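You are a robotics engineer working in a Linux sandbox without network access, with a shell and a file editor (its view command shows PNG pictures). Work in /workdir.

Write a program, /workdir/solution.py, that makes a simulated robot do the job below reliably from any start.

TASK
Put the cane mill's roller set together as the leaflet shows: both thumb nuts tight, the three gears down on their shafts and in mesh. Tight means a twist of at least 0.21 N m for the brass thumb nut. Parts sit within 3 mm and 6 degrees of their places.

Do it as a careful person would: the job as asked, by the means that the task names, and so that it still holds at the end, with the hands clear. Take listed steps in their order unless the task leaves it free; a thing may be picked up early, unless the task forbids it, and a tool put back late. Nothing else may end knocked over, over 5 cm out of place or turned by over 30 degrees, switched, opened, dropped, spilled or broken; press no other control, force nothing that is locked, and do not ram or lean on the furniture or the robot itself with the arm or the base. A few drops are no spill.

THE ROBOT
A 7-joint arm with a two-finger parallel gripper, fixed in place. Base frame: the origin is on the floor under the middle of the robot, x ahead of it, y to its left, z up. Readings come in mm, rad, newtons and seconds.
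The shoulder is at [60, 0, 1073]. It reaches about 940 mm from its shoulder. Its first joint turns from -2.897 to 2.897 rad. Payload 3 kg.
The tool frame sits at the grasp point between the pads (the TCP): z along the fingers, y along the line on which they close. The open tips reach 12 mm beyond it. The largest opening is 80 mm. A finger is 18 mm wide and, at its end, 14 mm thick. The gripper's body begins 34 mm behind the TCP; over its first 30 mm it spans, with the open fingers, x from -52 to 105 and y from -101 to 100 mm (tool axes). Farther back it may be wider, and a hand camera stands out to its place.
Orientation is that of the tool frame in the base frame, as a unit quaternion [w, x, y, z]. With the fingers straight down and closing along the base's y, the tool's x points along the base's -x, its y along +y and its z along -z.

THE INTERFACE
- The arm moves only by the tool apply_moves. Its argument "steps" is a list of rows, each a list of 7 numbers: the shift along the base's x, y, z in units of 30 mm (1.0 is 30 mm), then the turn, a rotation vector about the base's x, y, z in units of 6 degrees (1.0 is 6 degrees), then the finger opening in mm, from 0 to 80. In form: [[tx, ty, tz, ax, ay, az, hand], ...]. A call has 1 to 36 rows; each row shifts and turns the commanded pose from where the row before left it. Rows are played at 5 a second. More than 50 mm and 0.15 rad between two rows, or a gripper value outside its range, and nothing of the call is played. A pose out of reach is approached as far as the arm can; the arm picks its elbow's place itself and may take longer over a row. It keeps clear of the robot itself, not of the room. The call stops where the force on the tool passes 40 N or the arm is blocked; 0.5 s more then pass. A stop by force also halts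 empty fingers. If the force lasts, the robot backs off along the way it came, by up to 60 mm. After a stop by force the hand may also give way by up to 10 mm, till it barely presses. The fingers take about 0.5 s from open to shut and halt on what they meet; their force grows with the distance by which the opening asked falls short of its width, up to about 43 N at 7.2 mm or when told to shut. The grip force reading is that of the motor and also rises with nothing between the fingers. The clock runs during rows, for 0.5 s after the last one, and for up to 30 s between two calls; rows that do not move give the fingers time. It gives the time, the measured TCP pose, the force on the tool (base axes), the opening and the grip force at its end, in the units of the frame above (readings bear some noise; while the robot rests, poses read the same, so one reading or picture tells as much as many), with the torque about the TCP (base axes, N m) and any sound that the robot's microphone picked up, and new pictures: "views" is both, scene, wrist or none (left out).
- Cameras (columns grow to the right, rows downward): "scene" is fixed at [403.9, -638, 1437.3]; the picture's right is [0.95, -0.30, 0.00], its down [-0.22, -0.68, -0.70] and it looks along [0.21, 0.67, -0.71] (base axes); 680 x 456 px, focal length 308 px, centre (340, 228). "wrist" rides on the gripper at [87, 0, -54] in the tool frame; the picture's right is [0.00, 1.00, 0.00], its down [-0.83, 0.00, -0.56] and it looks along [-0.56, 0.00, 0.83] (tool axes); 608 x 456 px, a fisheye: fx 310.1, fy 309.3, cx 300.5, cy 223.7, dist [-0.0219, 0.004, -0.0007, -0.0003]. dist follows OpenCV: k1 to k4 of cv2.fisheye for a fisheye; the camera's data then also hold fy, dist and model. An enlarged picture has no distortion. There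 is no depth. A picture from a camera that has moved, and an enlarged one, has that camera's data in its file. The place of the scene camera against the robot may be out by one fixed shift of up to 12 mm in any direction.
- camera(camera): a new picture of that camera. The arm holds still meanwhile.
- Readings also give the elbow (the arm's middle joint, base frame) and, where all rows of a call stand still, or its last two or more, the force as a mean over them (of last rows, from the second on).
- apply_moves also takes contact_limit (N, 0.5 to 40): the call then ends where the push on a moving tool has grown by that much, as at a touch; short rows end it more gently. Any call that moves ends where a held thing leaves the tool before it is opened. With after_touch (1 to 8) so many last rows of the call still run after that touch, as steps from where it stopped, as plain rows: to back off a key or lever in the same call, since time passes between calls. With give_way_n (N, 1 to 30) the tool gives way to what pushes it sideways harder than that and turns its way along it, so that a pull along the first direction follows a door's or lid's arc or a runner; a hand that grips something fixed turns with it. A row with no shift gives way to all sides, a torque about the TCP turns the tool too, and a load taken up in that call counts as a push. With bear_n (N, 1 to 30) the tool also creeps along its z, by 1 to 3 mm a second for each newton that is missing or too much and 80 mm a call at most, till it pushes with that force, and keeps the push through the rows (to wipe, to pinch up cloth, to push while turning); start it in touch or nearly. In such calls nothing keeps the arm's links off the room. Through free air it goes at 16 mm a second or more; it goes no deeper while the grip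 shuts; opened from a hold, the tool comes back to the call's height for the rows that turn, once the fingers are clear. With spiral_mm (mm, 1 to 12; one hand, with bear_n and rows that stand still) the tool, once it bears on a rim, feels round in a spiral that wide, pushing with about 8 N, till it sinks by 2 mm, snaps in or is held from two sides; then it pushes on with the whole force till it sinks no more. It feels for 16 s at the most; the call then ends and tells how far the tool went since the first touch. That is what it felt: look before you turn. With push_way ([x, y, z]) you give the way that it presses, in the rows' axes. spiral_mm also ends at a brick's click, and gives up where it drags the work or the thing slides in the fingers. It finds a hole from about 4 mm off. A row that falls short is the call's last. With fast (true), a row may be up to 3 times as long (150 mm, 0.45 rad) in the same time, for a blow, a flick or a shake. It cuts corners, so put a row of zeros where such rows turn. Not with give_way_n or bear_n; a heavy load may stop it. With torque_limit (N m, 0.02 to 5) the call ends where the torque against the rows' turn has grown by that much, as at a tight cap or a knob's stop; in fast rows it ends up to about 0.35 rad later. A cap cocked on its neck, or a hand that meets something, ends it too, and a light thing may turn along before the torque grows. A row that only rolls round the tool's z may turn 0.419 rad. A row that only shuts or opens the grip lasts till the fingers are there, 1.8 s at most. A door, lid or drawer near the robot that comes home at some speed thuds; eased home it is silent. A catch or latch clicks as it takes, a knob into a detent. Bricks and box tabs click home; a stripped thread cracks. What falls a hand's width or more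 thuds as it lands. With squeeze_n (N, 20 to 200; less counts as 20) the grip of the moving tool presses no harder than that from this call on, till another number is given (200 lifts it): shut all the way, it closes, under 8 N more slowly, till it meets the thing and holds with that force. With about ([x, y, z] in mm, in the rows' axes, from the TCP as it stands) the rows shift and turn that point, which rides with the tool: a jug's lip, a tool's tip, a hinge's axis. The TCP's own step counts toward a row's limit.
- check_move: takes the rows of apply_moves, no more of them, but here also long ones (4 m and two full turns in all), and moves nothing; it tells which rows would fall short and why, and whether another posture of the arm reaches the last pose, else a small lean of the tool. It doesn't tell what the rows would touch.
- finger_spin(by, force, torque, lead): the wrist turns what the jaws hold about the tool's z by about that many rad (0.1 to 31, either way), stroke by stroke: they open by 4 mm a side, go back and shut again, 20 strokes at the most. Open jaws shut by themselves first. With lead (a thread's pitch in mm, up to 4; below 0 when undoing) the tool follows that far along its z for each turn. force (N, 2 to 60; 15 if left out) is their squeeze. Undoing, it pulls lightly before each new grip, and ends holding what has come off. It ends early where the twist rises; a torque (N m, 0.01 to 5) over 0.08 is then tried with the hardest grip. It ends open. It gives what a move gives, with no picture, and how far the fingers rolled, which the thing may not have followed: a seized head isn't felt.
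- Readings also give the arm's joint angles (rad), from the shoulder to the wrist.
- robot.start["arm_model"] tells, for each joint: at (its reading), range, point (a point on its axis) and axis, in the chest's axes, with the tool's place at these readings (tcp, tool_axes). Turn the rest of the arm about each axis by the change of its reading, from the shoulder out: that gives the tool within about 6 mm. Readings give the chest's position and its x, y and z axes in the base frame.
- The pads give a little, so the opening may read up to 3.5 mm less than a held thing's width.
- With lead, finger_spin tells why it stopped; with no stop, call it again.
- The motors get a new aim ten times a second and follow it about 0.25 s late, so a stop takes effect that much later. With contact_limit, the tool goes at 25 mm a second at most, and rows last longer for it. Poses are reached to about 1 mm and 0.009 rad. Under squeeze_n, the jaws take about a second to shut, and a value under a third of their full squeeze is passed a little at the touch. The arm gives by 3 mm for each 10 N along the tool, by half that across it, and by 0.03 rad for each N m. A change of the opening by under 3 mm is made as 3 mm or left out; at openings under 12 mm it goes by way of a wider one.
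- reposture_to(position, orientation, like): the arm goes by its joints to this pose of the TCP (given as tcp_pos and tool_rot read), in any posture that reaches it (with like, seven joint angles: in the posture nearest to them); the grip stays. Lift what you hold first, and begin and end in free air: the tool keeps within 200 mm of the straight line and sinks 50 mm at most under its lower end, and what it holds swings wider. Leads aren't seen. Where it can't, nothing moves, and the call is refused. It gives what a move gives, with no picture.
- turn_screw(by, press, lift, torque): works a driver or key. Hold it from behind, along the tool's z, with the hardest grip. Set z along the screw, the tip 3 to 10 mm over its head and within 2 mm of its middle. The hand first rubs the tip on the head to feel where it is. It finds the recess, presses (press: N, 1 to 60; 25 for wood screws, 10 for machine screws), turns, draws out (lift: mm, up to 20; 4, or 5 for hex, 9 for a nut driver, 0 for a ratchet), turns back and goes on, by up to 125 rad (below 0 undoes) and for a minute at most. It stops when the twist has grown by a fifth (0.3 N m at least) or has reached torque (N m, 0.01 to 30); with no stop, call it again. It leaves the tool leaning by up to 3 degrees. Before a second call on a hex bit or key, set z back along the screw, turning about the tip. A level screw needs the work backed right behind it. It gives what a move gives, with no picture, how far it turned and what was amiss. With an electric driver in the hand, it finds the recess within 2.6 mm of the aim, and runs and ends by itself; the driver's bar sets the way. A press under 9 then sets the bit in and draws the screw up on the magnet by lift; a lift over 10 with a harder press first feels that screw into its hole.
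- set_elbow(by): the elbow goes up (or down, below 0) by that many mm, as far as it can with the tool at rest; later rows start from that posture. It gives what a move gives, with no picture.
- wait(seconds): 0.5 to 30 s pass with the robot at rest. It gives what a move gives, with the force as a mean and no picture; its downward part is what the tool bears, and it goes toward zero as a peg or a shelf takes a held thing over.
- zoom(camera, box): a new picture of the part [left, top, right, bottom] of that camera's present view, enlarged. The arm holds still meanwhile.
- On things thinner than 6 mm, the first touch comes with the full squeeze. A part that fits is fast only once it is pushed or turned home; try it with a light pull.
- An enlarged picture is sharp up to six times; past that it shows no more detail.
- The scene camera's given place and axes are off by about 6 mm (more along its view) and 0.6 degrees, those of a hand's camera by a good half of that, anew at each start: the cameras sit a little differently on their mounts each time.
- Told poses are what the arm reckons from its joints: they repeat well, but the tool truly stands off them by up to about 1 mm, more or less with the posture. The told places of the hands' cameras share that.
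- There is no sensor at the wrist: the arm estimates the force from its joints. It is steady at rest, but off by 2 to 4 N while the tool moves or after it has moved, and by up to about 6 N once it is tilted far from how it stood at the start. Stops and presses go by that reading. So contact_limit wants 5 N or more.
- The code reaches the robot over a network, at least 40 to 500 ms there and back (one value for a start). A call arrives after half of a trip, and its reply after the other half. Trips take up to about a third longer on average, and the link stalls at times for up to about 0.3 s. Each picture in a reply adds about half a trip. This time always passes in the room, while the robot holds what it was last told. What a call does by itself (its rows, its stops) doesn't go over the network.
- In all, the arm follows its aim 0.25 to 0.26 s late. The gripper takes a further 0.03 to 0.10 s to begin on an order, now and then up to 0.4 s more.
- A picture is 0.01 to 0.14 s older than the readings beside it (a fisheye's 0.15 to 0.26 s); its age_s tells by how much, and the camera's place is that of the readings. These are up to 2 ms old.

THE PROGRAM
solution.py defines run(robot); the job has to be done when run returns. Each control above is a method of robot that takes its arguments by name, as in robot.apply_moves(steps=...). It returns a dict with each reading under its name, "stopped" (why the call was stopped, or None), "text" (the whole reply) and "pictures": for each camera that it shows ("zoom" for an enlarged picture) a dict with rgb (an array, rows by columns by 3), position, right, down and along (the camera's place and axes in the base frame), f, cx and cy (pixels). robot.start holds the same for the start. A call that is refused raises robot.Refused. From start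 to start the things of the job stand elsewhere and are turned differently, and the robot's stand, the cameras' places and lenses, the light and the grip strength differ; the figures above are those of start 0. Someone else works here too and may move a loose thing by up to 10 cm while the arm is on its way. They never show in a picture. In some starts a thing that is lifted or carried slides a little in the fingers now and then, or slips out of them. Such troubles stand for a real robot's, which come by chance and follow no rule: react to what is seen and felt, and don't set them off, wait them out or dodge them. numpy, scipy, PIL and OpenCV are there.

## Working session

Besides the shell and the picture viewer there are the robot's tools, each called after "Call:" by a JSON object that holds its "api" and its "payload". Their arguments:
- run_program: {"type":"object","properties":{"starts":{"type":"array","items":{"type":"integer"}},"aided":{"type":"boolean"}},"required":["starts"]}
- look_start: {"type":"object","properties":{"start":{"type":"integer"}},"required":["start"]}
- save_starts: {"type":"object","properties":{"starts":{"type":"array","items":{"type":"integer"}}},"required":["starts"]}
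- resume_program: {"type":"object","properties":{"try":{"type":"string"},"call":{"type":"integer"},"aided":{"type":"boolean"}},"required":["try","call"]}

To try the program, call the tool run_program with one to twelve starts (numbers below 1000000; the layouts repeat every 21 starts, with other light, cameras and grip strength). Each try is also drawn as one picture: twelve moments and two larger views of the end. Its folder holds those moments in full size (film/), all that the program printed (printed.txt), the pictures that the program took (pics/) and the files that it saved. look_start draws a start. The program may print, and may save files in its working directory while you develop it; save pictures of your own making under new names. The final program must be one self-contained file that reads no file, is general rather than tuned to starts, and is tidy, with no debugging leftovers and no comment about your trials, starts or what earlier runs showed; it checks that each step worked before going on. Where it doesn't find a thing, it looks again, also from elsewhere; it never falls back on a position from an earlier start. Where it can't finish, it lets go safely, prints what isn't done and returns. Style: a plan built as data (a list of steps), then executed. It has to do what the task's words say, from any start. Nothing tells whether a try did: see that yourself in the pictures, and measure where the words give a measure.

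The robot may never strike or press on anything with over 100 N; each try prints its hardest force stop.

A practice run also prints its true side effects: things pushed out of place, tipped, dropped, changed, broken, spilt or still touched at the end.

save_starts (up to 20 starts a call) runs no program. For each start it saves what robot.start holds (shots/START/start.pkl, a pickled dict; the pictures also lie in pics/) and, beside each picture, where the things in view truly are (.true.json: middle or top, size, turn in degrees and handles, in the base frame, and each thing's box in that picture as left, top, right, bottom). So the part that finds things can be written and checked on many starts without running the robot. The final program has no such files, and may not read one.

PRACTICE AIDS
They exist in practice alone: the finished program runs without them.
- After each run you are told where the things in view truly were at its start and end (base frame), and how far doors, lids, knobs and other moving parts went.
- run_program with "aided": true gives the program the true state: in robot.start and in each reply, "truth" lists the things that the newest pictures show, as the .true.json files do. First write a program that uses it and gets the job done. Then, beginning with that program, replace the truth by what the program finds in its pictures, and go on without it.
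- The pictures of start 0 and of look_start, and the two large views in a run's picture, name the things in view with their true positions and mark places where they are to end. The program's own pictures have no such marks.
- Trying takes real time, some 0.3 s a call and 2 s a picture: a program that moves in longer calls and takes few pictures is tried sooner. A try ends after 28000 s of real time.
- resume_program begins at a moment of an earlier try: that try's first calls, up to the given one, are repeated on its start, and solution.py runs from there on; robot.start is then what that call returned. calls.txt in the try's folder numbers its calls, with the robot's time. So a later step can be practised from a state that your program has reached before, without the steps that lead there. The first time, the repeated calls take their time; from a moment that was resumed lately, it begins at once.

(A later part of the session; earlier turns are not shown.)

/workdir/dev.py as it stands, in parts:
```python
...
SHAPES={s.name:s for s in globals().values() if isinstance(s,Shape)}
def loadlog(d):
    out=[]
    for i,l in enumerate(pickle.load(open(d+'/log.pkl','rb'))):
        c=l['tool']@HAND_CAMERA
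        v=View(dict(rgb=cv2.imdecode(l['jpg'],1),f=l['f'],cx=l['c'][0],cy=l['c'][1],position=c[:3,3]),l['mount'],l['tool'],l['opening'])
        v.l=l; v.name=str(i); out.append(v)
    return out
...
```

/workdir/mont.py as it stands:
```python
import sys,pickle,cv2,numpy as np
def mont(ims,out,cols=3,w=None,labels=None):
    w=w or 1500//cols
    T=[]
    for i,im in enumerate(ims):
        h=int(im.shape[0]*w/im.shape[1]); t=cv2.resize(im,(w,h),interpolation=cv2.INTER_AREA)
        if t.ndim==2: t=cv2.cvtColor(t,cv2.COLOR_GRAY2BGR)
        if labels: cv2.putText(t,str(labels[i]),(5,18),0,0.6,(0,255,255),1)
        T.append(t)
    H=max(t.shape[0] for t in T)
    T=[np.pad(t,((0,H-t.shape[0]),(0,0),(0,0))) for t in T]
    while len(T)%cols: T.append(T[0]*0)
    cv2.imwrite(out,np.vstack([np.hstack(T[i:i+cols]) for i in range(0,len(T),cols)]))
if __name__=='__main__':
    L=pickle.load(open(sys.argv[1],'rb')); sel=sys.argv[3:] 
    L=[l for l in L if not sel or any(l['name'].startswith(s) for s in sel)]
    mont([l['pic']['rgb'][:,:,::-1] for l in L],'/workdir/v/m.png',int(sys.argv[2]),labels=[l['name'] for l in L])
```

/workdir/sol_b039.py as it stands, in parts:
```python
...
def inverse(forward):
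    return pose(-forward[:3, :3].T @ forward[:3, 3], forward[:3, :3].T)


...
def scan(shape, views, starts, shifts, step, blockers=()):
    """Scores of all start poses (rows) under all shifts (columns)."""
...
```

```bash
cd /workdir && sed -n '/first thumb nut done/,/second thumb nut done/p' runs/039_start120/log.txt | cut -c1-170 | head -75; cat vw.py; cat src/70_grips.py
```

```text
t635 v105 carry_out ===== first thumb nut done; call 431 cpu 152 rss 340 dq -14
t641 v106 sight thumb nut [146.48 748.67 743.46] yaw 0.1 tilt 0.0 m0.56,0.73
t645 v107 sight thumb nut [146.65 748.40 743.46] yaw -0.1 tilt 0.0 m0.54,0.75
t648 v108 sight thumb nut [146.63 748.46 743.46] yaw -0.3 tilt 0.0 m0.55,0.78
t648 v108 approach lean10 tw55 d694 lasting True op44
t650 v108 play {'contact_limit': 10} [146.5 748.2 760.5] F[ 0.4 -1.4  1.5] op44.1 g0  
t651 v108 play {'squeeze_n': 200} [146.6 748.2 760.8] F[ 0.5 -1.4  1.5] op29.3 g20  
t653 v109 measure [-3.22 -0.02 17.23] slant -10.1 moved 0.19 m0.81,0.81
t656 v110 measure [-3.21 -0.02 17.21] slant -10.1 moved 0.02 m0.76,0.77
t659 v110 play {'contact_limit': 6.5} [169.1 677.6 760.7] F[ 0.1 -2.3  1.3] op28.9 g21  TOUCH
t659 v110 lower to -9.0: [ 0.22  0.42 -0.27]
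t661 v110 set_down 
t664 v111 sight thumb nut [168.79 676.79 743.46] yaw -31.1 tilt 0.0 m0.53,0.75
t666 v112 sight thumb nut [168.77 676.81 743.45] yaw -31.3 tilt 0.0 m0.51,0.75
t666 v112 approach lean0 tw19 d607 lasting True op44
t668 v112 play {'contact_limit': 10} [168.6 676.7 759.1] F[-0.3 -0.7  1. ] op44.1 g0  
t669 v112 play {'squeeze_n': 200} [168.7 676.7 759.3] F[-0.1 -0.8  1.1] op29.3 g21  
t673 v113 measure [-0.16 -0.01 15.53] slant -0.2 moved 0.32 m0.80,0.83
t680 v114 follow_frame [488.90 496.39 739.46] yaw -61.0 tilt 0.0 sh0.84
t680 v115 measure [-0.16 -0.03 15.51] slant -0.2 moved 0.03 m0.77,0.80
t684 v116 measure [-0.17 -0.04 15.5 ] slant -0.2 moved 0.01 m0.71,0.74
t686 v116 play {'contact_limit': 6.5} [445.  576.  876.4] F[ 0.  -1.2  0.2] op29.6 g21  TOUCH
t686 v116 lower to -2.0: [-0.4   0.81  7.24]
t690 v116 roll [444.5 575.6 874.4] F[ 0.9 -1.5  0.2] M[ 0.18  0.21 -0.04] op29.3 g21 miss 1.0 
t692 v116 play {'contact_limit': 6.5} [444.9 575.1 882.2] F[ 1.8 -0.5 -0.4] op29.3 g21  
t693 v116 play {'contact_limit': 6.5} [444.9 575.1 882.1] F[ 1.8 -0.4 -0.3] op29.3 g21  
t693 v116 held_fast False
t697 v116 play {'contact_limit': 20} [444.9 574.8 926.7] F[ 0.7 -0.6 -0.3] op29.3 g21  
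t697 v116 recover 
t706 v117 follow_frame [488.80 496.10 739.46] yaw -60.9 tilt 0.0 sh0.87
t706 v118 measure [ 2.89 -0.04 14.72] slant -1.0 moved 3.16 m0.54,0.78
t714 v119 measure [ 2.89 -0.03 14.74] slant -1.0 moved 0.02 m0.77,0.78
t718 v119 play {'contact_limit': 6.5} [330.  439.5 753.9] F[ 0.7 -1.6  1. ] op29.3 g21  TOUCH
t718 v119 lower to -9.0: [ 0.25  0.33 -0.23]
t720 v119 set_down 
t722 v120 sight thumb nut [328.41 435.44 739.46] yaw -59.5 tilt 0.0 m0.49,0.75
t725 v121 sight thumb nut [328.38 435.45 739.46] yaw -59.5 tilt 0.0 m0.42,0.74
t725 v121 approach lean0 tw22 d438 lasting True op44
t726 v121 play {'contact_limit': 10} [327.9 435.4 755.8] F[ 0.1 -1.6  1.7] op44.1 g0  
t727 v121 play {'squeeze_n': 200} [327.8 435.3 755.8] F[ 0.  -1.8  1.7] op29.6 g20  
t730 v122 measure [-0.18 -0.06 15.95] slant 0.3 moved 0.40 m0.76,0.71
t738 v123 follow_frame [488.79 496.20 739.46] yaw -60.9 tilt 0.0 sh0.81
t738 v124 measure [-0.18 -0.07 15.95] slant 0.3 moved 0.01 m0.79,0.78
t742 v125 measure [-0.18 -0.08 15.94] slant 0.3 moved 0.02 m0.72,0.75
t745 v125 play {'contact_limit': 6.5} [445.1 575.9 876.7] F[-0.2 -0.6  0.4] op29.3 g21  TOUCH
t745 v125 lower to -2.0: [-0.09  0.91  7.1 ]
t749 v125 roll [445.4 575.  875.2] F[-0.6 -1.7  1. ] M[ 0.07  0.06 -0.16] op29.3 g21 miss 0.4 
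t750 v125 play {'contact_limit': 6.5} [445.4 574.9 883.3] F[-0.6 -1.2 -0.4] op29.3 g22  
t751 v125 play {'contact_limit': 6.5} [445.4 574.9 883. ] F[-0.6 -1.2 -0.3] op29.3 g21  
t751 v125 held_fast False
t755 v125 play {'contact_limit': 20} [445.1 575.1 928.1] F[ 0.1 -1.3  0.5] op29.3 g21  
t755 v125 recover 
t761 v126 measure [-0.17 -0.12 17.38] slant 0.3 moved 1.45 m0.65,0.69
t764 v126 play {'contact_limit': 6.5} [328.5 436.  753.8] F[ 0.7 -0.1  0.6] op28.9 g21  TOUCH
t764 v126 lower to -9.0: [-0.1   0.06 -3.04]
t767 v126 set_down 
t769 v127 sight thumb nut [327.25 431.18 739.46] yaw -60.9 tilt 0.0 m0.47,0.74
t771 v128 sight thumb nut [327.23 431.18 739.45] yaw -60.8 tilt 0.0 m0.40,0.78
t771 v128 approach lean0 tw22 d434 lasting True op44
t773 v128 play {'contact_limit': 10} [327.6 431.5 755.1] F[ 0.7 -1.3  1.3] op44.1 g0  
t774 v128 play {'squeeze_n': 200} [327.9 431.3 755.3] F[ 0.5 -1.6  1.9] op28.9 g21  
t776 v129 measure [ 0.19 -0.01 15.97] slant -0.2 moved 0.12 m0.76,0.78
t784 v130 follow_frame [488.81 496.16 739.46] yaw -61.0 tilt 0.0 sh0.79
t784 v131 measure [ 0.19 -0.05 16.  ] slant -0.2 moved 0.05 m0.78,0.78
t788 v132 measure [ 0.19 -0.06 16.01] slant -0.2 moved 0.01 m0.72,0.76
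t790 v132 play {'contact_limit': 6.5} [445.  575.3 876.2] F[ 0.3 -0.2  0.4] op28.9 g21  TOUCH
t790 v132 lower to -2.0: [-0.05  0.68  6.53]
t794 v132 roll [446.7 575.4 875. ] F[2.8 2.2 1.8] M[ 0.05  0.18 -0.11] op28.9 g21 miss 0.5 
t795 v132 play {'contact_limit': 6.5} [446.7 575.4 875. ] F[ 3.3  4.  -0.4] op28.9 g21  TOUCH
t796 v132 play {'contact_limit': 6.5} [446.7 575.3 875. ] F[ 4.7  3.7 -1.3] op28.9 g21  TOUCH
t796 v132 held_fast True
t804 v132 play {'squeeze_n': 22} [444.7 574.8 875.8] F[ 0.8 -1.8  1.5] op29.3 g21  
t807 v132 roll [447.  575.4 874.2] F[5.9 2.2 1.5] M[ 0.07 -0.03 -0.22] op28.9 g21 miss 0.3 
t814 v132 play {'squeeze_n': 22} [444.6 574.8 874. ] F[-1.3 -0.4  2.3] op29.3 g21  
t817 v132 roll [446.6 575.6 872.5] F[3.2 4.8 0.4] M[-0.18  0.07 -0.07] op28.9 g22 miss 0.3 
"vw.py rundir cols idx... : logged views with their last fits"
from dev import *
V=loadlog(sys.argv[1]); idx=[]
for a in sys.argv[3:]:
    idx+=list(range(int(a.split(':')[0]),int(a.split(':')[1] or len(V)))) if ':' in a else [int(a)]
ims=[];lab=[]
for i in idx:
    v=V[i]; F={}
    for n,w,s,_ in v.l['fits']:
        if n in SHAPES: F[(n,tuple((w[:2,3]/25).round()))]=(SHAPES[n],w,s)
    ims.append(overlay(v,[f[:2] for f in F.values()][-6:])); lab.append('%d t%d '%(i,v.l['clock'])+' '.join('%.2f'%f[2] for f in list(F.values())[-6:]))
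c=int(sys.argv[2]); mont(ims,'/workdir/v/m.png',c,min(608,1400//c),lab)


# ---------------------------------------------------------------- choosing grips

PAD_MIDDLE, PAD_HALF, FINGERTIP = 3.0, 9.0, 12.0
MOST_LEAN, REGRIP_COST = 52 * DEG, 8.0
# The tool's pose in the part's axes, the part's width between the pads and across their whole face,
# and whether the part can be fitted in that grip.
Grip = namedtuple('Grip', 'tool width girth lasting')
# Where a part is taken: the width there, and how near to its foot the fingers may come.
HANDLES = {LARGE_ROLLER: (14, 85), SMALL_ROLLER: (14, 85), PLATE: (10, 8), NUT: (30, 4), BUSH: (32, 5),
           LARGE_GEAR: (24, 13.5), SMALL_GEAR: (24, 13.5)}


def grip_at(place, yaw, *turns):
    return functools.reduce(np.matmul, turns, upright_tool(place, yaw)) @ pose((0, 0, -PAD_MIDDLE))


@functools.cache
def grips_of(shape, lying):
    width, floor = HANDLES[shape]
    at = (0, TAB_Y) if shape is PLATE else (0, 0)
    yaws = (0, np.pi) if shape is PLATE else np.arange(36) * 10 * DEG
    if not lying:
        return [Grip(grip_at((*at, floor + PAD_HALF * (np.cos(pitch) + abs(np.sin(pitch)))), yaw, spun(pitch, EY)),
                     width, width, True) for yaw in yaws for pitch in span(50 * DEG, 5 * DEG)]
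    barrel = 2 * shape.radius
    places = [(floor + 11.5, 0, width)] + [(height, skew, barrel) for height in (50, 38, 26) for skew in span(0.35, 0.35)]
    return [Grip(grip_at((*at, height), yaw, spun(side * np.pi / 2, EY), spun(skew), spun(pitch, EY)), across,
                 across / np.cos(skew) + PAD_HALF * abs(np.tan(skew)), height > floor)
            for height, skew, across in places for yaw in yaws for side in (-1, 1) for pitch in span(50 * DEG, 7 * DEG)]


def lean_of(tool):
    return np.pi - tilt(tool)


def awkwardness(arm, tool):
    """What speaks against a pose of the tool, as far as the arm goes."""
    stretch = arm.stretch(tool)
    if lean_of(tool) > MOST_LEAN or stretch > FULL_LENGTH:
        return np.inf
    twist = arm.attitude(tool)[2]
    if not TWIST_RANGE[0] <= twist <= TWIST_RANGE[1]:
        return np.inf
    return lean_of(tool) / (8 * DEG) + abs(twist - 20 * DEG) / (90 * DEG) + max(0, stretch - ARM_LENGTH + 6) ** 2 / 25


def crowding(scene, tool, width, opening, part=None):
    """What speaks against a pose of the hand, as far as its neighbours go, with the fingers open and shut on a part."""
    gaps = scene.hand_gaps(tool, opening)
    if gaps.min() < 0.7 or scene.gaps(carry(tool, finger_skin(round(width))), but=part).min() < 0.7:
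        return np.inf
    return float((np.maximum(0, 6 - gaps) ** 2).sum() / 5)


def cheapest(scene, options, part=None):
    """Of (cost, tool, width, payload) options, the easiest as (cost, payload, opening); its cost is infinite if none will do."""
    best = (np.inf, None, None)
    costs = [cost + awkwardness(scene.arm, tool) for cost, tool, _, _ in options]
    for index in np.argsort(costs):
        if costs[index] >= best[0]:
            break
        _, tool, width, payload = options[index]
        for spare, risk in ((14, 0), (7, 1.5)):
            total = costs[index] + risk + crowding(scene, tool, width, width + spare, part)
            if total < best[0]:
                best = (total, payload, width + spare)
    return best


def grip_options(scene, part, seat, shunned):
    """The grips on a part with their costs.  Those near the shunned tool poses count as harder."""
    for grip in grips_of(part.shape, part.lying):
        tool = part.pose @ grip.tool
        if tool[2, 2] < -np.cos(MOST_LEAN):
            cost = 3 * sum(apart(tool, other) < 25 and abs(tool[:3, 1] @ other[:3, 1]) > 0.85 for other in shunned)
            if not grip.lasting:
                cost += REGRIP_COST + abs(grip.tool[2, 3] - 50) / 8 + (grip.girth - grip.width) / 2
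            if part.shape is NUT and lean_of(grip.tool) > DEG:
                cost += 2 * REGRIP_COST
            if part.shape is PLATE:
                cost += min(awkwardness(scene.arm, seat @ grip.tool), REGRIP_COST)
            yield cost, tool, grip.girth, grip


def choose_grip(scene, parts, seat, shunned):
    """The easiest part to take as (part, grip, opening); the grip is None if there is no way to take any."""
    choices = [(*cheapest(scene, list(grip_options(scene, part, seat, shunned)), part), part) for part in parts]
    _, grip, opening, part = min(choices, key=lambda choice: choice[0])
    return part, grip, opening


def choose_goal(scene, goals, width):
    """Of (cost, pose) goals for the part in hand, the easiest as (pose, opening); None if none will do."""
    back = inverse(scene.held.pose)
    _, goal, opening = cheapest(scene, [(cost, shifted(goal @ back, 2 * UP), width, goal) for cost, goal in goals])
    return None if goal is None else (goal, opening)


def clear_spots(scene, size):
    """The best spots within easy reach for a thing of that size, as (cost, place)."""
    arm, spots = scene.arm, scene.spots(scene.frame[:3, 3], 560, 20, ())
    if scene.corner is not None:
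        spots = spots[(carry(inverse(scene.corner), spots)[:, :2] > 70).all(1)]
    spots = spots[np.abs(np.linalg.norm((spots - arm.shoulder)[:, :2], axis=1) - 560) < 140]
    costs = np.linalg.norm((spots - arm.tool[:3, 3])[:, :2], axis=1) / 100
    for height, wanted, weight in ((10, 45 + size, 0.25), (130, 110, 0.05)):
        gaps = [shape.gap(carry(inverse(where), spots + height * UP)) for shape, where in scene.things() + scene.trays]
        costs += weight * np.maximum(0, wanted - np.min(gaps, axis=0))
    return [(costs[index], np.r_[spots[index, :2], scene.support(spots[index])]) for index in np.argsort(costs)[:6]]


def bench_goals(scene, lying):
    """Ways to set the part in hand down, as (cost, pose) goals."""
    held, rests = scene.held, [(0, np.eye(4))]
    if lying:
        upward = heading(-held.pose[2, :3])
        rests = [(abs(slope) / (3 * DEG), spun(np.pi / 2 + slope, EY) @ spun(np.pi - upward) @ pose(-held.shape.middle))
                 for slope in span(20 * DEG, 5 * DEG)]
    goals = []
    for (cost, place), (extra, rest) in itertools.product(clear_spots(scene, held.shape.size), rests):
        for turned in all_round(12, rest):
            goal = shifted(turned, place - carry(rest, held.shape.cloud)[:, 2].min() * UP)
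            if scene.gaps(carry(shifted(goal, 7 * UP), held.shape.cloud)).min() > 5:
                goals += [(cost + extra + lift, shifted(goal, lift * UP)) for lift in (0, 6)]
    return goals
```

```bash
cd /workdir && python vw.py runs/039_start120 4 55 56 57 58 60 64 66 67
```

```text
(no output)
```

View /workdir/v/m.png

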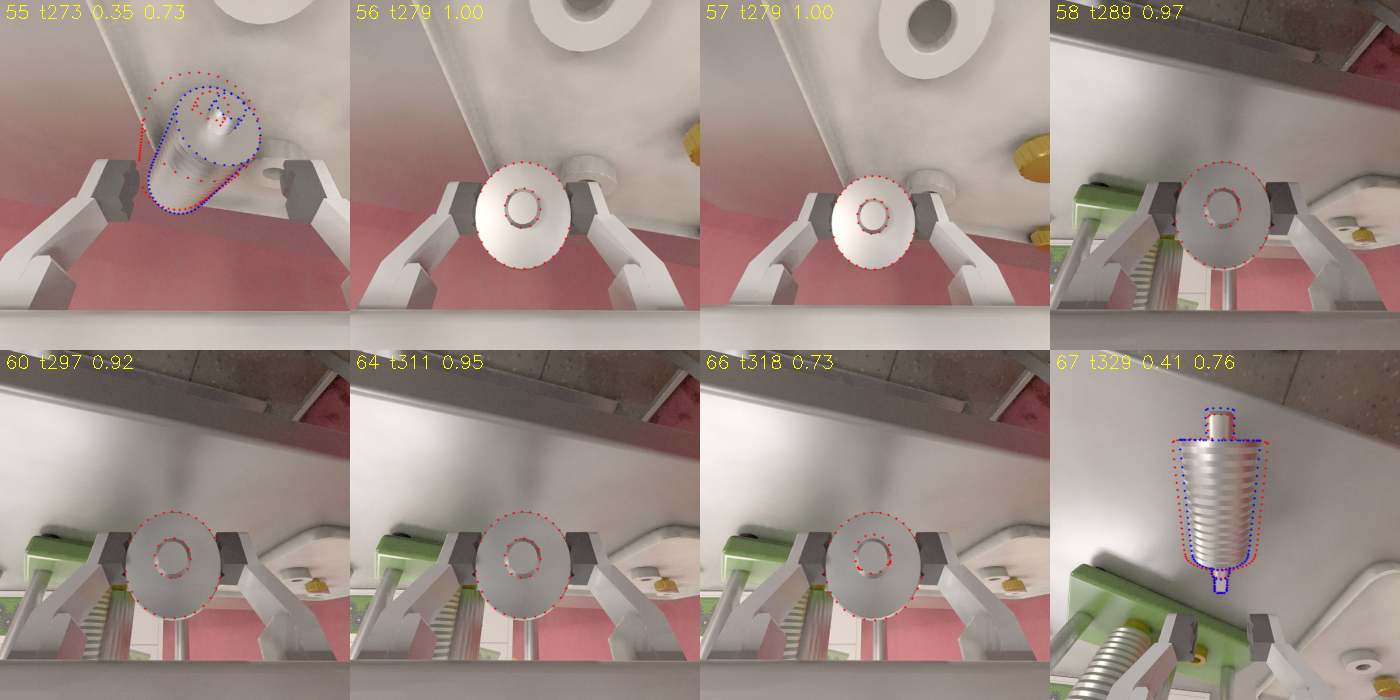

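```bash
cd /workdir && cat src/40_find.py && cat src/30_vision.py
```

```text
# ---------------------------------------------------------------- finding things on the table

def spots_with(colour, views, spots, height, within):
    """The spots near which the colour shows at that height in at least half of the views of them."""
    hits, count = np.zeros(len(spots)), np.zeros(len(spots))
    points = spots + height * UP
    for view in views:
        shown = np.flatnonzero(view.shows(points))
        column, row = (part.astype(int) for part in view.spread(points[shown], square_grid(within, within)))
        hits[shown] += view.paint(colour)[row.clip(0, view.height - 1), column.clip(0, view.width - 1)].max(0)
        count[shown] += 1
    return spots[(hits > 0) & (2 * hits >= count)]


def views_of(views, point, count=3):
    """The views that show a point best."""
    column = point + np.outer((0, 40), UP)
    for border in (70, 30, 4):
        chosen = [view for view in views if view.shows(column, border=border).all()]
        if len(chosen) >= min(2, count):
            break
    return sorted(chosen, key=lambda view: -view.scale(point))[:count]


def hunt(shape, rests, views, spots, step, count, blockers=(), eyes=3):
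    """The likeliest poses of a shape that lies in one of the `rests` on one of the spots."""
    scores, choices = np.full(len(spots), -1.0), np.zeros(len(spots), int)
    _, tiles = np.unique(np.floor(spots[:, :2] / (24 * step)), axis=0, return_inverse=True)
    for tile in np.unique(tiles):
        inside = np.flatnonzero(tiles.ravel() == tile)
        middle = spots[inside].mean(0)
        seen = views_of(views, middle, eyes)
        if seen:
            table = scan(shape, seen, [shifted(rest, middle) for rest in rests], spots[inside] - middle, step, blockers)
            scores[inside], choices[inside] = table.max(0), table.argmax(0)
    found = []
    while len(found) < count and scores.size and scores.max() > 0:
        best = scores.argmax()
        found.append((shifted(rests[choices[best]], spots[best]), scores[best]))
        scores[np.linalg.norm(spots - spots[best], axis=1) < max(20, 4 * step)] = -1
    return found


def all_round(count, start=np.eye(4), period=2 * np.pi):
    return [spun(angle) @ start for angle in np.arange(count) * period / count]


def spots_near(middle, reach, step):
    grid = square_grid(reach, step)
    return grid[np.linalg.norm(grid, axis=1) <= reach] + middle


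def frame_in(views, spots):
    guesses = hunt(FRAME, all_round(72), views, spots_with('green', views, spots, BASE_TOP, 20), 5, 3)
    matches = [locate(FRAME, guess @ turned, views_of(views, guess[:3, 3], 1), 25, 0.1, ANY_LEVEL, heights=(-12, 0, 12))
               for guess, _ in guesses for turned in (np.eye(4), spun(np.pi))]
    return max((match for match in matches if match.share > 0.62 and match.count > 150),
               key=lambda match: match.share, default=None)


def fit_mount(frame, views, of_fingers):
    """Adjusts the camera's mount till the views agree on the frame and on the fingertips."""
    mount, points = views[0].mount, FRAME.points[::9]
    marks = [view.project(carry(locate(FRAME, frame, [view], 20, 0.05, ANY_LEVEL).pose, points)) for view in views]

    def misses(values):
        mount[:] = values[4:]
        placed = carry(flat(*values[:4]), points)
        return np.concatenate([(view.project(placed) - mark).ravel() / view.scale(values[:3])
                               for view, mark in zip(views, marks)] + [mount / (4, 4, 4, 0.006, 0.006, 0.006)])

    values = least_squares(misses, np.r_[frame[:3, 3], heading(frame[:3, 0]), mount], loss='soft_l1').x
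    depths = span(7, 0.5)
    scores = sum(scan(view.fingers, [view], [view.tool], np.outer(depths, view.tool[:3, 2]), 0.8) for view in of_fingers)
    depth = depths[scores.argmax()]
    mount[:] = values[4:] - np.r_[depth * HAND_CAMERA[2, :3], 0, 0, 0]
    frame = shifted(flat(*values[:4]), depth * UP)
    for reach in (2.5, 1):
        match = fit(FRAME, frame, views, ANY_LEVEL, reach, of_fingers=of_fingers)
        frame = match.pose
    return match


Rest = namedtuple('Rest', 'poses step colour freedom rock about_face', defaults=(UPRIGHT, 0, None))


def rests_of(shape):
    """The ways in which a part may rest on the table or in a tray."""
    if shape is PLATE:
        return [Rest(all_round(60, pose((0, 0, 12))), 8, 'green', (20, 20, 8, 0.08, 0.08, 0.5), 8 * DEG, spun(np.pi))]
    if shape in GEARS:
        return [Rest(all_round(4, pose((0, 0, 3)), 2 * np.pi / shape.teeth), 2.5, 'dark')]
    if shape in ROLLERS:
        lying = [turned for lean, rise in ((88, 6), (103, 6), (82, 17)) for turned in all_round(
            30, pose((0, 0, shape.radius + rise)) @ spun(lean * DEG, EY) @ pose(-shape.middle))]
        end_for_end = pose((0, 0, JOURNAL + BARREL_TOP)) @ spun(np.pi, EY)
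        return [Rest([pose((0, 0, 2))], 3.5, None), Rest(lying, 4, None, FREE, 12 * DEG, end_for_end)]
    return [Rest([pose((0, 0, 3))], 2, 'brass')]


def merit(shape, match, views, blockers):
    """How well a fitted pose explains the pictures, from 0 to 1."""
    if match.count < min(40, 0.3 * len(shape.points)):
        return 0.0
    steps = (1, 2.5) if shape.grain else (1,)
    scores = [scan(shape, views, [match.pose], np.zeros((1, 3)), step, blockers)[0, 0] for step in steps]
    return float(match.share + np.mean(scores)) / 2


def sightings(shape, rest, views, spots, count, blockers):
    """The fitted poses of a shape's likeliest places, each with its merit."""
    if rest.colour:
        spots = spots_with(rest.colour, views, spots, carry(rest.poses[0], shape.middle)[2], shape.size / 8)
    found = []
    for guess, _ in hunt(shape, rest.poses, views, spots, rest.step, count, blockers, 1 if rest.freedom is FREE else 3):
        seen = views_of(views, carry(guess, shape.middle))
        for start in [guess] + ([guess @ rest.about_face] if rest.rock else []):
            match = locate(shape, start, seen, rest.step * (3.5 if rest.rock else 2), 0.1 if shape is PLATE else np.pi,
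                           rest.freedom, blockers, rock=rest.rock)
            found.append((merit(shape, match, seen, blockers), shape, match.pose))
    return found


def overlap(one, other):
    """Whether two (shape, pose) things would fill the same space."""
    return any((shape.gap(carry(inverse(where) @ there, inside.cloud)) < 1).mean() > 0.15
               for (shape, where), (inside, there) in ((one, other), (other, one)))


# ---------------------------------------------------------------- pictures and edge matching

HAND_CAMERA = pose((87, 0, -54), np.array([[0, 1, 0], [-0.8269, 0, -0.5623], [-0.5623, 0, 0.8269]]).T)


class View:
    """An enlarged picture of the hand camera.  `mount` holds how that sits off its told place."""

    def __init__(self, picture, mount, tool, opening):
        self.rgb = np.ascontiguousarray(picture['rgb'])
        self.height, self.width = self.rgb.shape[:2]
        self.focal, self.centre = float(picture['f']), np.array([picture['cx'], picture['cy']]) - 0.5
        self.mount, self.tool, self.fingers = mount, tool, finger_shape(round(opening, 1))
        self.hand = [(self.fingers, tool), (PALM, tool)]
        self.fields, self.extents, self.placed = {}, {}, (None, None)

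    @property
    def camera(self):
        if self.placed[0] != tuple(self.mount):
            self.placed = tuple(self.mount), self.tool @ HAND_CAMERA @ pose(self.mount[:3], turn(self.mount[3:]))
        return self.placed[1]

    @property
    def eye(self):
        return self.camera[:3, 3]

    def project(self, points):
        local = (points - self.eye) @ self.camera[:3, :3]
        return local[..., :2] / np.maximum(local[..., 2:], 1e-3) * self.focal + self.centre

    def spread(self, points, shifts):
        """Columns and rows of all points under all shifts."""
        lens = np.array([[self.focal, 0, 0], [0, self.focal, 0], [*self.centre, 1]])
        fixed, moved = ((part @ self.camera[:3, :3] @ lens).T.astype(np.float32) for part in (points - self.eye, shifts))
        column, row, depth = (fixed[k] + moved[k, :, None] for k in range(3))
        depth = np.maximum(depth, 1)
        return column / depth, row / depth

    def scale(self, point):
        """Pixels to the millimetre at a point."""
        return self.focal / max(np.linalg.norm(point - self.eye), 1.0)

    def shows(self, points, blockers=(), border=4):
        """Which points lie in the picture, clear of the hand and of the (shape, pose) blockers."""
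        pixels = self.project(points)
        shown = (pixels > border).all(1) & (pixels < (self.width - border, self.height - border)).all(1)
        low, high = pixels.min(0, initial=1e9), pixels.max(0, initial=-1e9)
        for shape, where in [*blockers, *self.hand]:
            near, far = self.extent(shape, where)
            if (low < far).all() and (high > near).all():
                back = inverse(where)
                shown &= ~shape.hides(carry(back, points), carry(back, self.eye), 1.0)
        return shown

    def extent(self, shape, where):
        """The corners of the part of the picture that a thing covers."""
        key = shape, where.tobytes()
        if key not in self.extents:
            pixels = self.project(carry(where, shape.cloud))
            self.extents[key] = pixels.min(0) - 25, pixels.max(0) + 25
        return self.extents[key]

    @functools.lru_cache(maxsize=9)
    def tones(self):
        return cv2.GaussianBlur(np.sqrt(self.rgb.astype(np.float32) / 255), (0, 0), 0.9)

    def paint(self, colour):
        """A map of where the picture is green, brass, red or dark."""
        if colour not in self.fields:
            tones = np.log(cv2.GaussianBlur(self.tones(), (0, 0), 1.0) + 0.02)
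            red, green, blue = cv2.split(tones)
            mask = {'green': (green - red > 0.05) & (green - blue > 0.10),
                    'brass': (green - blue > 0.22) & (red - green > -0.03),
                    'red': (red - green > 0.33) & (green - blue < 0.1),
                    'dark': green < np.percentile(green[::8, ::8], 85) - 0.12}[colour]
            self.fields[colour] = mask.astype(np.uint8)
        return self.fields[colour]

    def field(self, blur):
        """Direction of the edges as (cos, sin) of twice their normal's angle, faded where they are faint."""
        blur = float(np.clip(2 ** (round(2 * np.log2(max(blur, 0.1))) / 2), 0.7, 11.3))
        if blur not in self.fields:
            tones = cv2.GaussianBlur(self.tones(), (0, 0), 0.4 * blur)
            across, down = (cv2.Sobel(tones, cv2.CV_32F, *way) / 8 for way in ((1, 0), (0, 1)))
            tensor = np.dstack([(across * across).sum(2), (down * down).sum(2), (across * down).sum(2)])
            xx, yy, xy = cv2.split(cv2.GaussianBlur(tensor, (0, 0), 0.7 * blur))
            total = xx + yy + cv2.GaussianBlur(xx + yy, (0, 0), 4 * blur) * 0.25 + (0.008 / np.sqrt(blur)) ** 2
            self.fields[blur] = as_bytes(np.dstack([xx - yy, 2 * xy]) / total[..., None])
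        return self.fields[blur]

    def grain(self):
        """Like `field`, for the finest lines however faint."""
        if 'grain' not in self.fields:
            grey = self.tones().mean(2)
            grey = grey - cv2.GaussianBlur(grey, (0, 0), 2.5)
            across, down = (cv2.Sobel(grey, cv2.CV_32F, *way) / 8 for way in ((1, 0), (0, 1)))
            xx, yy, xy = cv2.split(cv2.GaussianBlur(np.dstack([across ** 2, down ** 2, across * down]), (0, 0), 2))
            ways = np.dstack([xx - yy, 2 * xy]) / (xx + yy + 1e-6)[..., None]
            self.fields['grain'] = as_bytes(cv2.GaussianBlur(ways, (0, 0), 2))
        return self.fields['grain']

    def normals(self, points, tangents):
        pixels = self.project(points)
        along = unit(self.project(points + 0.1 * tangents) - pixels)
        return pixels, np.stack([-along[..., 1], along[..., 0]], -1)

    def edge_offsets(self, pixels, normals, reach):
        """How far along each normal the best edge of that direction lies, and whether there is one."""
        steps = span(reach + 1.5, 0.5)
        line = pixels[:, None] + normals[:, None] * steps[None, :, None]
        aside = normals[:, None, ::-1] * (1, -1)
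        left, right = (sample(self.tones(), line + side * aside) for side in (-1, 1))
        profile = (left + right) / 2
        rise = np.linalg.norm(profile[:, 2:] - profile[:, :-2], axis=2)
        skew = np.linalg.norm(right - left, axis=2)[:, 1:-1] / 2
        steps = steps[1:-1]
        peak = (rise[:, 1:-1] >= rise[:, :-2]) & (rise[:, 1:-1] > rise[:, 2:]) & (rise > 1.8 * skew)[:, 1:-1]
        merit = np.sqrt(rise[:, 1:-1]) * np.exp(-0.5 * (steps[1:-1] / reach) ** 2) * peak
        row, best = np.arange(len(pixels)), merit.argmax(1) + 1
        before, top, after = (rise[row, best + k] for k in (-1, 0, 1))
        exact = steps[best] + 0.25 * (before - after) / np.minimum(before - 2 * top + after, -1e-6)
        return exact, peak[row, best - 1] & (top > 0.007)


def as_bytes(values):
    """Values from -1 to 1, packed round 128."""
    return (128.5 + 127 * values).astype(np.uint8)


def sample(image, pixels):
    pixels = np.clip(pixels, -1e4, 1e4).astype(np.float32)
    return cv2.remap(image, pixels[..., 0], pixels[..., 1], cv2.INTER_LINEAR)


def painted(views, points, colour, shifts=np.zeros((1, 3)), blockers=()):
    """Under each shift, the share of the points in view that have the colour."""
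    hits, count = np.zeros(len(shifts)), 0
    for view in views:
        shown = points[view.shows(points, blockers)]
        if len(shown):
            hits += cv2.remap(view.paint(colour), *view.spread(shown, shifts), cv2.INTER_LINEAR).sum(1)
            count += len(shown)
    return hits / max(count, 1)


def agreement(shape, views, start, shifts, step, blockers, of_grain=False):
    """Under each shift, how well the directions of the shape's edges agree with the pictures."""
    total, count = np.zeros(len(shifts)), 0
    for view in views:
        points, tangents = (part[::1 + (step > 3)] for part in shape.edges(start, view.eye))
        shown = view.shows(points, blockers)
        if shown.sum() >= 8:
            _, normals = view.normals(points[shown], tangents[shown])
            field = view.grain() if of_grain else view.field(0.6 * step * view.scale(start[:3, 3]))
            found = cv2.remap(field, *view.spread(points[shown], shifts), cv2.INTER_LINEAR, borderValue=(128, 128))
            wanted = np.c_[normals[:, 0] ** 2 - normals[:, 1] ** 2, 2 * normals[:, 0] * normals[:, 1]] / 127
            total += (found.reshape(len(shifts), -1) - np.float32(128)) @ wanted.ravel().astype(np.float32)
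            count += shown.sum() + 0.2 * (~shown).sum()
    return total / max(count, 1)


def scan(shape, views, starts, shifts, step, blockers=()):
    """Scores of all start poses (rows) under all shifts (columns)."""
    scores = np.zeros((len(starts), len(shifts)))
    for row, start in enumerate(starts):
        scores[row] = agreement(shape, views, start, shifts, step, blockers)
        if shape.grain and step > 2:
            scores[row] = 0.7 * scores[row] + 0.3 * agreement(shape.grain, views, start, shifts, step, blockers, True)
        for colour, points in shape.patches if step > 3 else ():
            scores[row] -= 0.5 * (1 - painted(views, carry(start, points), colour, shifts, blockers))
    return scores


def best_of(shape, views, starts, shifts, step, blockers=()):
    scores = scan(shape, views, starts, shifts, step, blockers)
    row, column = np.unravel_index(scores.argmax(), scores.shape)
    return shifted(starts[row], shifts[column]), scores[row, column]


Match = namedtuple('Match', 'pose share count')
FREE = (20, 20, 20, 0.5, 0.5, 0.5)
ANY_LEVEL = (20, 20, 20, 0.002, 0.002, 0.5)
UPRIGHT = (20, 20, 3, 0.002, 0.002, 0.5)
ON_LEVEL = (20, 20, 1.0, 0.002, 0.002, 0.5)
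RESTING = (20, 20, 0.1, 0.0005, 0.0005, 0.5)


def edge_equations(shape, where, view, reach, blockers):
    """For each edge point in view: its place, the direction in which it is measured, and its miss in mm."""
    points, tangents = shape.edges(where, view.eye)
    shown = view.shows(points, blockers)
    points, tangents = points[shown], tangents[shown]
    if len(points) < 4:
        return None
    pixels, normals = view.normals(points, tangents)
    offsets, found = view.edge_offsets(pixels, normals, max(1.5, reach * view.scale(where[:3, 3])))
    slope = np.stack([((view.project(points + 0.1 * axis) - pixels) * normals).sum(1) for axis in np.eye(3)], 1) * 10
    size = np.linalg.norm(slope, axis=1)
    return points, slope / size[:, None], np.where(found, offsets / size, 1e3), 1 / np.median(size)


def fit(shape, start, views, freedom=ON_LEVEL, reach=2.0, blockers=(), axes=np.eye(3), of_fingers=()):
    """Moves a pose till the shape's edges lie on those of the pictures.

    `freedom` tells how far it may be off along and about `axes`.  Given views of
    the fingers, the camera's mount is adjusted as well.
    """
    where, moved = start.copy(), np.zeros(6)
    mount = of_fingers[0].mount if of_fingers else None
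    stiffness = 1 / np.r_[freedom, (5, 5, 5, 0.007, 0.007, 0.007) if mount is not None else (1e-6,) * 6] ** 2
    share, count = 0.0, 0
    for window in [*np.geomspace(max(reach, 0.6), 0.6, 6), 0.6, 0.5]:
        normal, pull, hits, count = np.diag(stiffness), np.zeros(12), 0, 0
        pull[:6] -= stiffness[:6] * moved
        if mount is not None:
            pull[6:] -= stiffness[6:] * mount
        for view in [*views, *of_fingers]:
            own = view in of_fingers
            equations = edge_equations(*((view.fingers, view.tool) if own else (shape, where)), view, window, blockers)
            if equations is None:
                continue
            points, slope, miss, pixel = equations
            camera = view.camera
            rows = np.hstack([slope @ axes, np.cross(points - where[:3, 3], slope) @ axes,
                              -slope @ camera[:3, :3], -np.cross(points - camera[:3, 3], slope) @ camera[:3, :3]])
            if own:
                rows[:, :6] = 0
            blur = max(0.5 * window, 0.7 * pixel)
            weight = (miss < 999) / (1 + (miss / blur) ** 2) ** 2 / (0.25 if own else max(0.5, 1.5 * pixel)) ** 2
            normal += rows.T @ (rows * weight[:, None])
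            pull += rows.T @ (weight * miss)
            hits += (np.abs(miss) < max(0.45, pixel)).sum()
            count += len(miss)
        change = np.linalg.solve(normal, pull)
        moved += change[:6]
        where = pose(where[:3, 3] + axes @ change[:3], turn(axes @ change[3:6]) @ where[:3, :3])
        if mount is not None:
            mount += change[6:]
        share = hits / max(count, 1)
    return Match(where, share, count)


def turns_of(shape, where, half, step):
    """The pose turned about its own axis, unless the shape is round."""
    if shape.period is None:
        return [where]
    return [where @ spun(angle) for angle in span(min(half, shape.period / 2), step)]


def rocks_of(shape, where, half, step):
    """The pose tipped to all sides about the shape's middle."""
    return [where @ pose(shape.middle) @ pose(axes=turn(way)) @ pose(-shape.middle) for way in square_grid(half, step)]


def locate(shape, guess, views, within=6.0, yaw=0.1, freedom=ON_LEVEL, blockers=(), heights=(0,), rock=0.0):
    """Searches round a guess and fits the best candidate."""
    size = np.linalg.norm(shape.points[:, :2], axis=1).max()
    step = max(1.0, within / (4 if rock else 12))
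    while True:
        heights = span(within, step) if rock else heights
        shifts = np.vstack([square_grid(within, step) + height * UP for height in heights])
        turning = min(1.3 * step / size, 6 * DEG)
        if rock:
            guess, _ = best_of(shape, views, rocks_of(shape, guess, rock, rock / 2), shifts, step, blockers)
        guess, _ = best_of(shape, views, turns_of(shape, guess, yaw, turning), shifts, step, blockers)
        if step == 1.0:
            return fit(shape, guess, views, freedom, 1.5, blockers)
        within, step, heights, rock = 2 * step, max(1.0, step / 2.5), (0,), rock / 2.5
        yaw = yaw if size < 40 else 2 * turning
```

```bash
cd /workdir && grep -h -B1 "left the tool" runs/03[4579]_start*/log.txt | grep -v "^--" | cut -c1-110 | head -0; for d in runs/03[4579]_start*; do grep -B3 -A5 "held thing left" $d/log.txt | grep -v "TROUBLE\|^--" | awk -v d=$d '/held thing left/{print d, $1,$5,$6,$7,$8,$14,$15,$16} /search/{print "     ->",$0}' | cut -c1-200; done; echo; for d in runs/03[4579]_start*; do grep -A6 "lower to -2.0" $d/log.txt | awk '/lower to -2.0/{s=$0} /held_fast/{print s, $4}' | sed 's/.*-2.0: //' ; done | tr -d '[]' | sort -k3 -n | awk '{printf "%s/%s,%s:%s  ", $3,$1,$2,substr($4,1,1)}'
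```

```text
runs/034_start45 t179 [ 303.9 641.4 1000. g28 stopped in
     -> t195 v36 search small roller missing 0 ['[158.44 820.80 778.82] yaw -85.1 tilt 105.1', '[289.01 612.93 781.30] yaw 150.8 tilt 104.7']
runs/035_start66 t124 [306. 414.1 823.7] F[0.3 in row 7:
     -> t144 v23 search large roller missing 0 ['[232.95 468.28 767.37] yaw -79.3 tilt 90.7']
runs/035_start66 t198 [ 430. 473. 1006.2] stopped in row
     -> t393 v67 search large roller missing 1 []
     -> t566 v102 search large roller missing 1 []
runs/035_start78 t790 [676.3 106.9 800.3] F[-0.3 in row 3:
     -> t806 v126 search small gear missing 0 ['[546.39 219.43 743.42] yaw 19.1 tilt 0.0', '[676.36 107.04 742.91] yaw -7.5 tilt 0.0']
runs/035_start82 t158 [ 588.6 403. 1001.7] stopped in row
     -> t175 v32 search small roller missing 0 ['[730.23 513.46 744.97] yaw -35.2 tilt 0.0', '[649.46 515.96 762.89] yaw -116.9 tilt 89.3']
runs/037_start68 t432 [780.3 381. 808.7] F[3.5 in row 7:
     -> t455 v69 search thumb nut missing 0 ['[792.46 396.93 742.95] yaw 0.0 tilt 0.0']
     -> t473 v73 search thumb nut missing 0 ['[755.48 446.16 743.52] yaw 0.0 tilt 0.0']
runs/039_start112 t310 [ 382.9 -638.7 890.3] g25 stopped in
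     -> t330 v52 search bearing plate missing 0 ['[357.04 -656.86 754.76] yaw 116.3 tilt 3.2']
runs/039_start120 t229 [320.3 785.6 800.3] F[-0.2 in row 3:
     -> t248 v53 search small roller missing 0 ['[338.41 763.50 766.44] yaw 10.6 tilt 91.9']
runs/039_start120 t339 [368.6 431.4 877.1] F[-0.6 stopped in row
     -> t359 v71 search small roller missing 0 ['[347.73 389.06 759.37] yaw -23.8 tilt 89.5']
runs/039_start120 t1071 [675.4 106.1 799.2] F[-0.3 in row 3:
     -> t1087 v172 search small gear missing 0 ['[545.94 216.79 743.37] yaw 19.3 tilt 0.0', '[674.95 106.66 742.61] yaw -7.7 tilt 0.0']

5.18/-0.53,-0.3:T  5.5/-0.89,-0.19:T  5.54/0.39,-0.49:T  5.55/0.12,-0.51:T  5.65/-0.53,-0.27:T  5.72/-0.28,-0.18:T  5.72/0.36,0.34:T  5.76/0.59,-0.53:T  5.77/-0.51,-0.35:T  5.77/-0.76,-0.18:T  5.79/0.04,0.38:T  5.88/-0.84,0.33:T  5.94/0.39,-1.04:T  5.96/-0.04,0.32:T  5.97/-0.25,0.2:T  5.99/-0.39,-0.02:T  6.01/-0.34,0.24:T  6.09/-0.71,-1.16:T  6.1/-0.23,-0.23:T  6.1/-0.31,1.37:T  6.1/-0.68,-0.11:T  6.11/0.36,0.82:T  6.13/-0.77,0.06:T  6.15/-0.61,0.64:T  6.16/-0.09,0.02:T  6.17/0.59,0.2:T  6.18/0.91,-0.24:T  6.19/-0.2,0.1:T  6.24/0.09,0.32:T  6.26/-0.2,-0.24:T  6.27/0.15,0.51:T  6.29/-0.95,0.78:T  6.3/-0.2,0.24:T  6.31/-0.01,-0.97:T  6.31/-0.27,-0.64:T  6.34/0.1,0.17:T  6.34/0.23,0.64:T  6.35/0.17,-0.41:T  6.35/0.25,-0.28:T  6.44/0.24,-0.06:T  6.44/0.52,0.22:T  6.46/0.02,-0.62:T  6.47/0.29,-0.28:T  6.48/-0.11,0.05:T  6.53/-0.05,0.68:T  6.56/-0.74,0.32:T  6.56/0.25,0.16:T  6.57/-0.25,-0.09:T  6.57/-0.45,-0.28:T  6.66/-0.41,0.18:T  6.67/0.78,0.14:T  6.71/-0.82,0.53:T  6.72/0.61,-0.42:T  6.72/0.83,-1.18:T  6.76/0.03,1.06:T  6.79/0.75,0.08:T  6.82/0.34,-0.44:T  6.86/-0.21,0.41:T  6.95/-0.09,0.31:T  7.04/-0.52,-0.39:T  7.1/-0.09,0.91:F  7.12/-0.08,0.79:T  7.17/1.35,-0.17:T  7.21/-1.17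,0.42:T  7.24/-0.4,0.81:F  7.46/-0.26,0.25:T  7.47/0.12,-0.01:T  7.53/0.65,-0.52:T  7.55/0.26,-0.86:T  7.64/-0.34,2.27:T  7.75/-1.13,0.5:T  7.83/0.01,0.45:F  7.85/-1.11,0.45:T  7.86/-0.99,0.23:T  7.94/-0.76,0.66:T  8.22/-0.02,0.57:T  8.22/-0.16,0.83:T  8.42/-0.25,-0.09:F  
```

```bash
cd /workdir && export OMP_NUM_THREADS=1 OPENBLAS_NUM_THREADS=1; cat x_dev.py | head -40; cat > c30.py <<'EOF'
from dev import *
V=loadlog('runs/039_start120')
for i in (56,57,58,59,60,62,64,66):
    v=V[i]
    print(i,[(n,(inverse(v.tool)@w)[:3,3].round(1),round(s,2),c) for n,w,s,c in v.l['fits']][-2:])
    for n,w,s,c in v.l['fits'][-2:]:
        print('    scan',[round(scan(SHAPES[n],[v],[w],np.zeros((1,3)),st)[0,0],2) for st in (1,2.5)], len(SHAPES[n].points))
EOF
python c30.py
```

```text
# ---- dev only
import pickle
np.set_printoptions(precision=2, suppress=True, linewidth=170)
LOG = []
_run = run
_zoom = Arm.zoom
def _logged_zoom(self, box):
    v = _zoom(self, box)
    v.index = len(LOG)
    LOG.append(dict(jpg=cv2.imencode('.jpg', v.rgb, [1, 97])[1], f=v.focal, c=v.centre + .5, tool=v.tool, opening=self.opening, mount=self.mount.copy(), fits=[], clock=self.reply['clock']))
    return v
Arm.zoom = _logged_zoom
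_fit = fit
def fit(shape, start, views, *a, **k):
    m = _fit(shape, start, views, *a, **k)
    for v in views:
        if hasattr(v, 'index'): LOG[v.index]['fits'].append((shape.name, m.pose, m.share, start))
    return m
def show(w): return '[%.2f %.2f %.2f] yaw %.1f tilt %.1f' % (*w[:3, 3], heading(w[:3, 0]) / DEG, tilt(w) / DEG)
def dump(): pickle.dump(LOG, open('log.pkl', 'wb'))
def run(robot):
    try: go(robot)
    finally: dump()
def resumed(robot):
    if 'arm_model' not in robot.start or 'wrist' not in robot.start.get('pictures',{}):
        r=robot.camera(camera='wrist'); d=dict(robot.start); d.update(r); d.setdefault('arm_model',dict(point=[0,[60,0,0]])); d.setdefault('chest position',[0,0,1073]); robot.start=d
56 [('small roller', array([24.7, -0. , -6.3]), np.float64(0.31), array([[  0.47,  -0.6 ,  -0.65, 345.65],
       [  0.34,  -0.56,   0.76, 768.19],
       [ -0.82,  -0.57,  -0.06, 799.1 ],
       [  0.  ,   0.  ,   0.  ,   1.  ]])), ('small roller', array([15.7,  0. , -7.2]), np.float64(1.0), array([[  0.57,  -0.55,  -0.61, 339.99],
       [  0.22,  -0.62,   0.76, 774.19],
       [ -0.79,  -0.56,  -0.23, 800.55],
       [  0.  ,   0.  ,   0.  ,   1.  ]]))]
    scan [np.float64(0.23), np.float64(0.6)] 152
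    scan [np.float64(0.87), np.float64(0.59)] 152
57 [('small roller', array([24.6, -0. , -6.7]), np.float64(0.24), array([[  0.47,  -0.6 ,  -0.65, 345.65],
       [  0.34,  -0.56,   0.76, 768.19],
       [ -0.82,  -0.57,  -0.06, 799.1 ],
       [  0.  ,   0.  ,   0.  ,   1.  ]])), ('small roller', array([15.7,  0. , -7.2]), np.float64(1.0), array([[  0.62,  -0.53,  -0.58, 338.46],
       [  0.16,  -0.64,   0.75, 775.73],
       [ -0.77,  -0.55,  -0.31, 801.22],
       [  0.  ,   0.  ,   0.  ,   1.  ]]))]
    scan [np.float64(0.25), np.float64(0.55)] 152
    scan [np.float64(0.87), np.float64(0.58)] 152
58 [('small roller', array([24.5, -0. , -6.2]), np.float64(0.25), array([[  0.36,  -0.79,   0.49, 318.81],
       [ -0.21,   0.45,   0.87, 347.57],
       [ -0.91,  -0.42,  -0.  , 792.24],
       [  0.  ,   0.  ,   0.  ,   1.  ]])), ('small roller', array([15.9,  0. , -7.3]), np.float64(0.97), array([[  0.28,  -0.83,   0.49, 323.49],
       [ -0.34,   0.39,   0.86, 355.81],
       [ -0.9 ,  -0.41,  -0.17, 794.75],
       [  0.  ,   0.  ,   0.  ,   1.  ]]))]
    scan [np.float64(0.14), np.float64(0.35)] 152
    scan [np.float64(0.73), np.float64(0.42)] 152
59 [('small roller', array([24.5, -0. , -6.3]), np.float64(0.3), array([[  0.36,  -0.79,   0.49, 318.81],
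       [ -0.21,   0.45,   0.87, 347.57],
       [ -0.91,  -0.42,  -0.  , 792.24],
       [  0.  ,   0.  ,   0.  ,   1.  ]])), ('small roller', array([16.1,  0. , -7.5]), np.float64(0.89), array([[  0.23,  -0.85,   0.47, 323.18],
       [ -0.44,   0.34,   0.83, 355.25],
       [ -0.87,  -0.4 ,  -0.3 , 796.55],
       [  0.  ,   0.  ,   0.  ,   1.  ]]))]
    scan [np.float64(0.14), np.float64(0.34)] 152
    scan [np.float64(0.72), np.float64(0.37)] 152
60 [('small roller', array([24.7, -0. , -5.7]), np.float64(0.24), array([[  0.36,  -0.79,   0.5 , 319.53],
       [ -0.21,   0.45,   0.87, 347.51],
       [ -0.91,  -0.42,  -0.  , 791.41],
       [  0.  ,   0.  ,   0.  ,   1.  ]])), ('small roller', array([16. ,  0. , -7.3]), np.float64(0.92), array([[  0.28,  -0.82,   0.49, 323.53],
       [ -0.35,   0.39,   0.85, 354.42],
       [ -0.89,  -0.41,  -0.18, 793.93],
       [  0.  ,   0.  ,   0.  ,   1.  ]]))]
    scan [np.float64(0.12), np.float64(0.36)] 152
    scan [np.float64(0.69), np.float64(0.4)] 152
62 [('small roller', array([24.5,  0. , -6.3]), np.float64(0.32), array([[  0.36,  -0.79,   0.5 , 318.59],
       [ -0.21,   0.46,   0.87, 347.58],
       [ -0.91,  -0.42,   0.  , 792.03],
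       [  0.  ,   0.  ,   0.  ,   1.  ]])), ('small roller', array([16. ,  0. , -7.3]), np.float64(0.92), array([[  0.28,  -0.82,   0.49, 322.58],
       [ -0.35,   0.39,   0.85, 354.47],
       [ -0.89,  -0.41,  -0.17, 794.55],
       [  0.  ,   0.  ,   0.  ,   1.  ]]))]
    scan [np.float64(0.14), np.float64(0.31)] 152
    scan [np.float64(0.71), np.float64(0.41)] 152
64 [('small roller', array([24.6,  0. , -6.1]), np.float64(0.31), array([[  0.36,  -0.79,   0.5 , 318.75],
       [ -0.21,   0.46,   0.87, 346.98],
       [ -0.91,  -0.42,   0.  , 791.83],
       [  0.  ,   0.  ,   0.  ,   1.  ]])), ('small roller', array([16. ,  0. , -7.3]), np.float64(0.95), array([[  0.28,  -0.82,   0.49, 322.73],
       [ -0.35,   0.39,   0.85, 353.87],
       [ -0.89,  -0.41,  -0.17, 794.35],
       [  0.  ,   0.  ,   0.  ,   1.  ]]))]
    scan [np.float64(0.15), np.float64(0.33)] 152
    scan [np.float64(0.7), np.float64(0.4)] 152
66 [('small roller', array([24.5,  0. , -6.2]), np.float64(0.24), array([[  0.36,  -0.79,   0.5 , 319.07],
       [ -0.21,   0.45,   0.87, 347.61],
       [ -0.91,  -0.41,  -0.  , 791.65],
       [  0.  ,   0.  ,   0.  ,   1.  ]])), ('small roller', array([17.9,  0.1, -6.8]), np.float64(0.73), array([[  0.32,  -0.81,   0.49, 323.6 ],
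       [ -0.27,   0.42,   0.87, 355.55],
       [ -0.91,  -0.41,  -0.09, 793.42],
       [  0.  ,   0.  ,   0.  ,   1.  ]]))]
    scan [np.float64(0.15), np.float64(0.36)] 152
    scan [np.float64(0.63), np.float64(0.39)] 152
```

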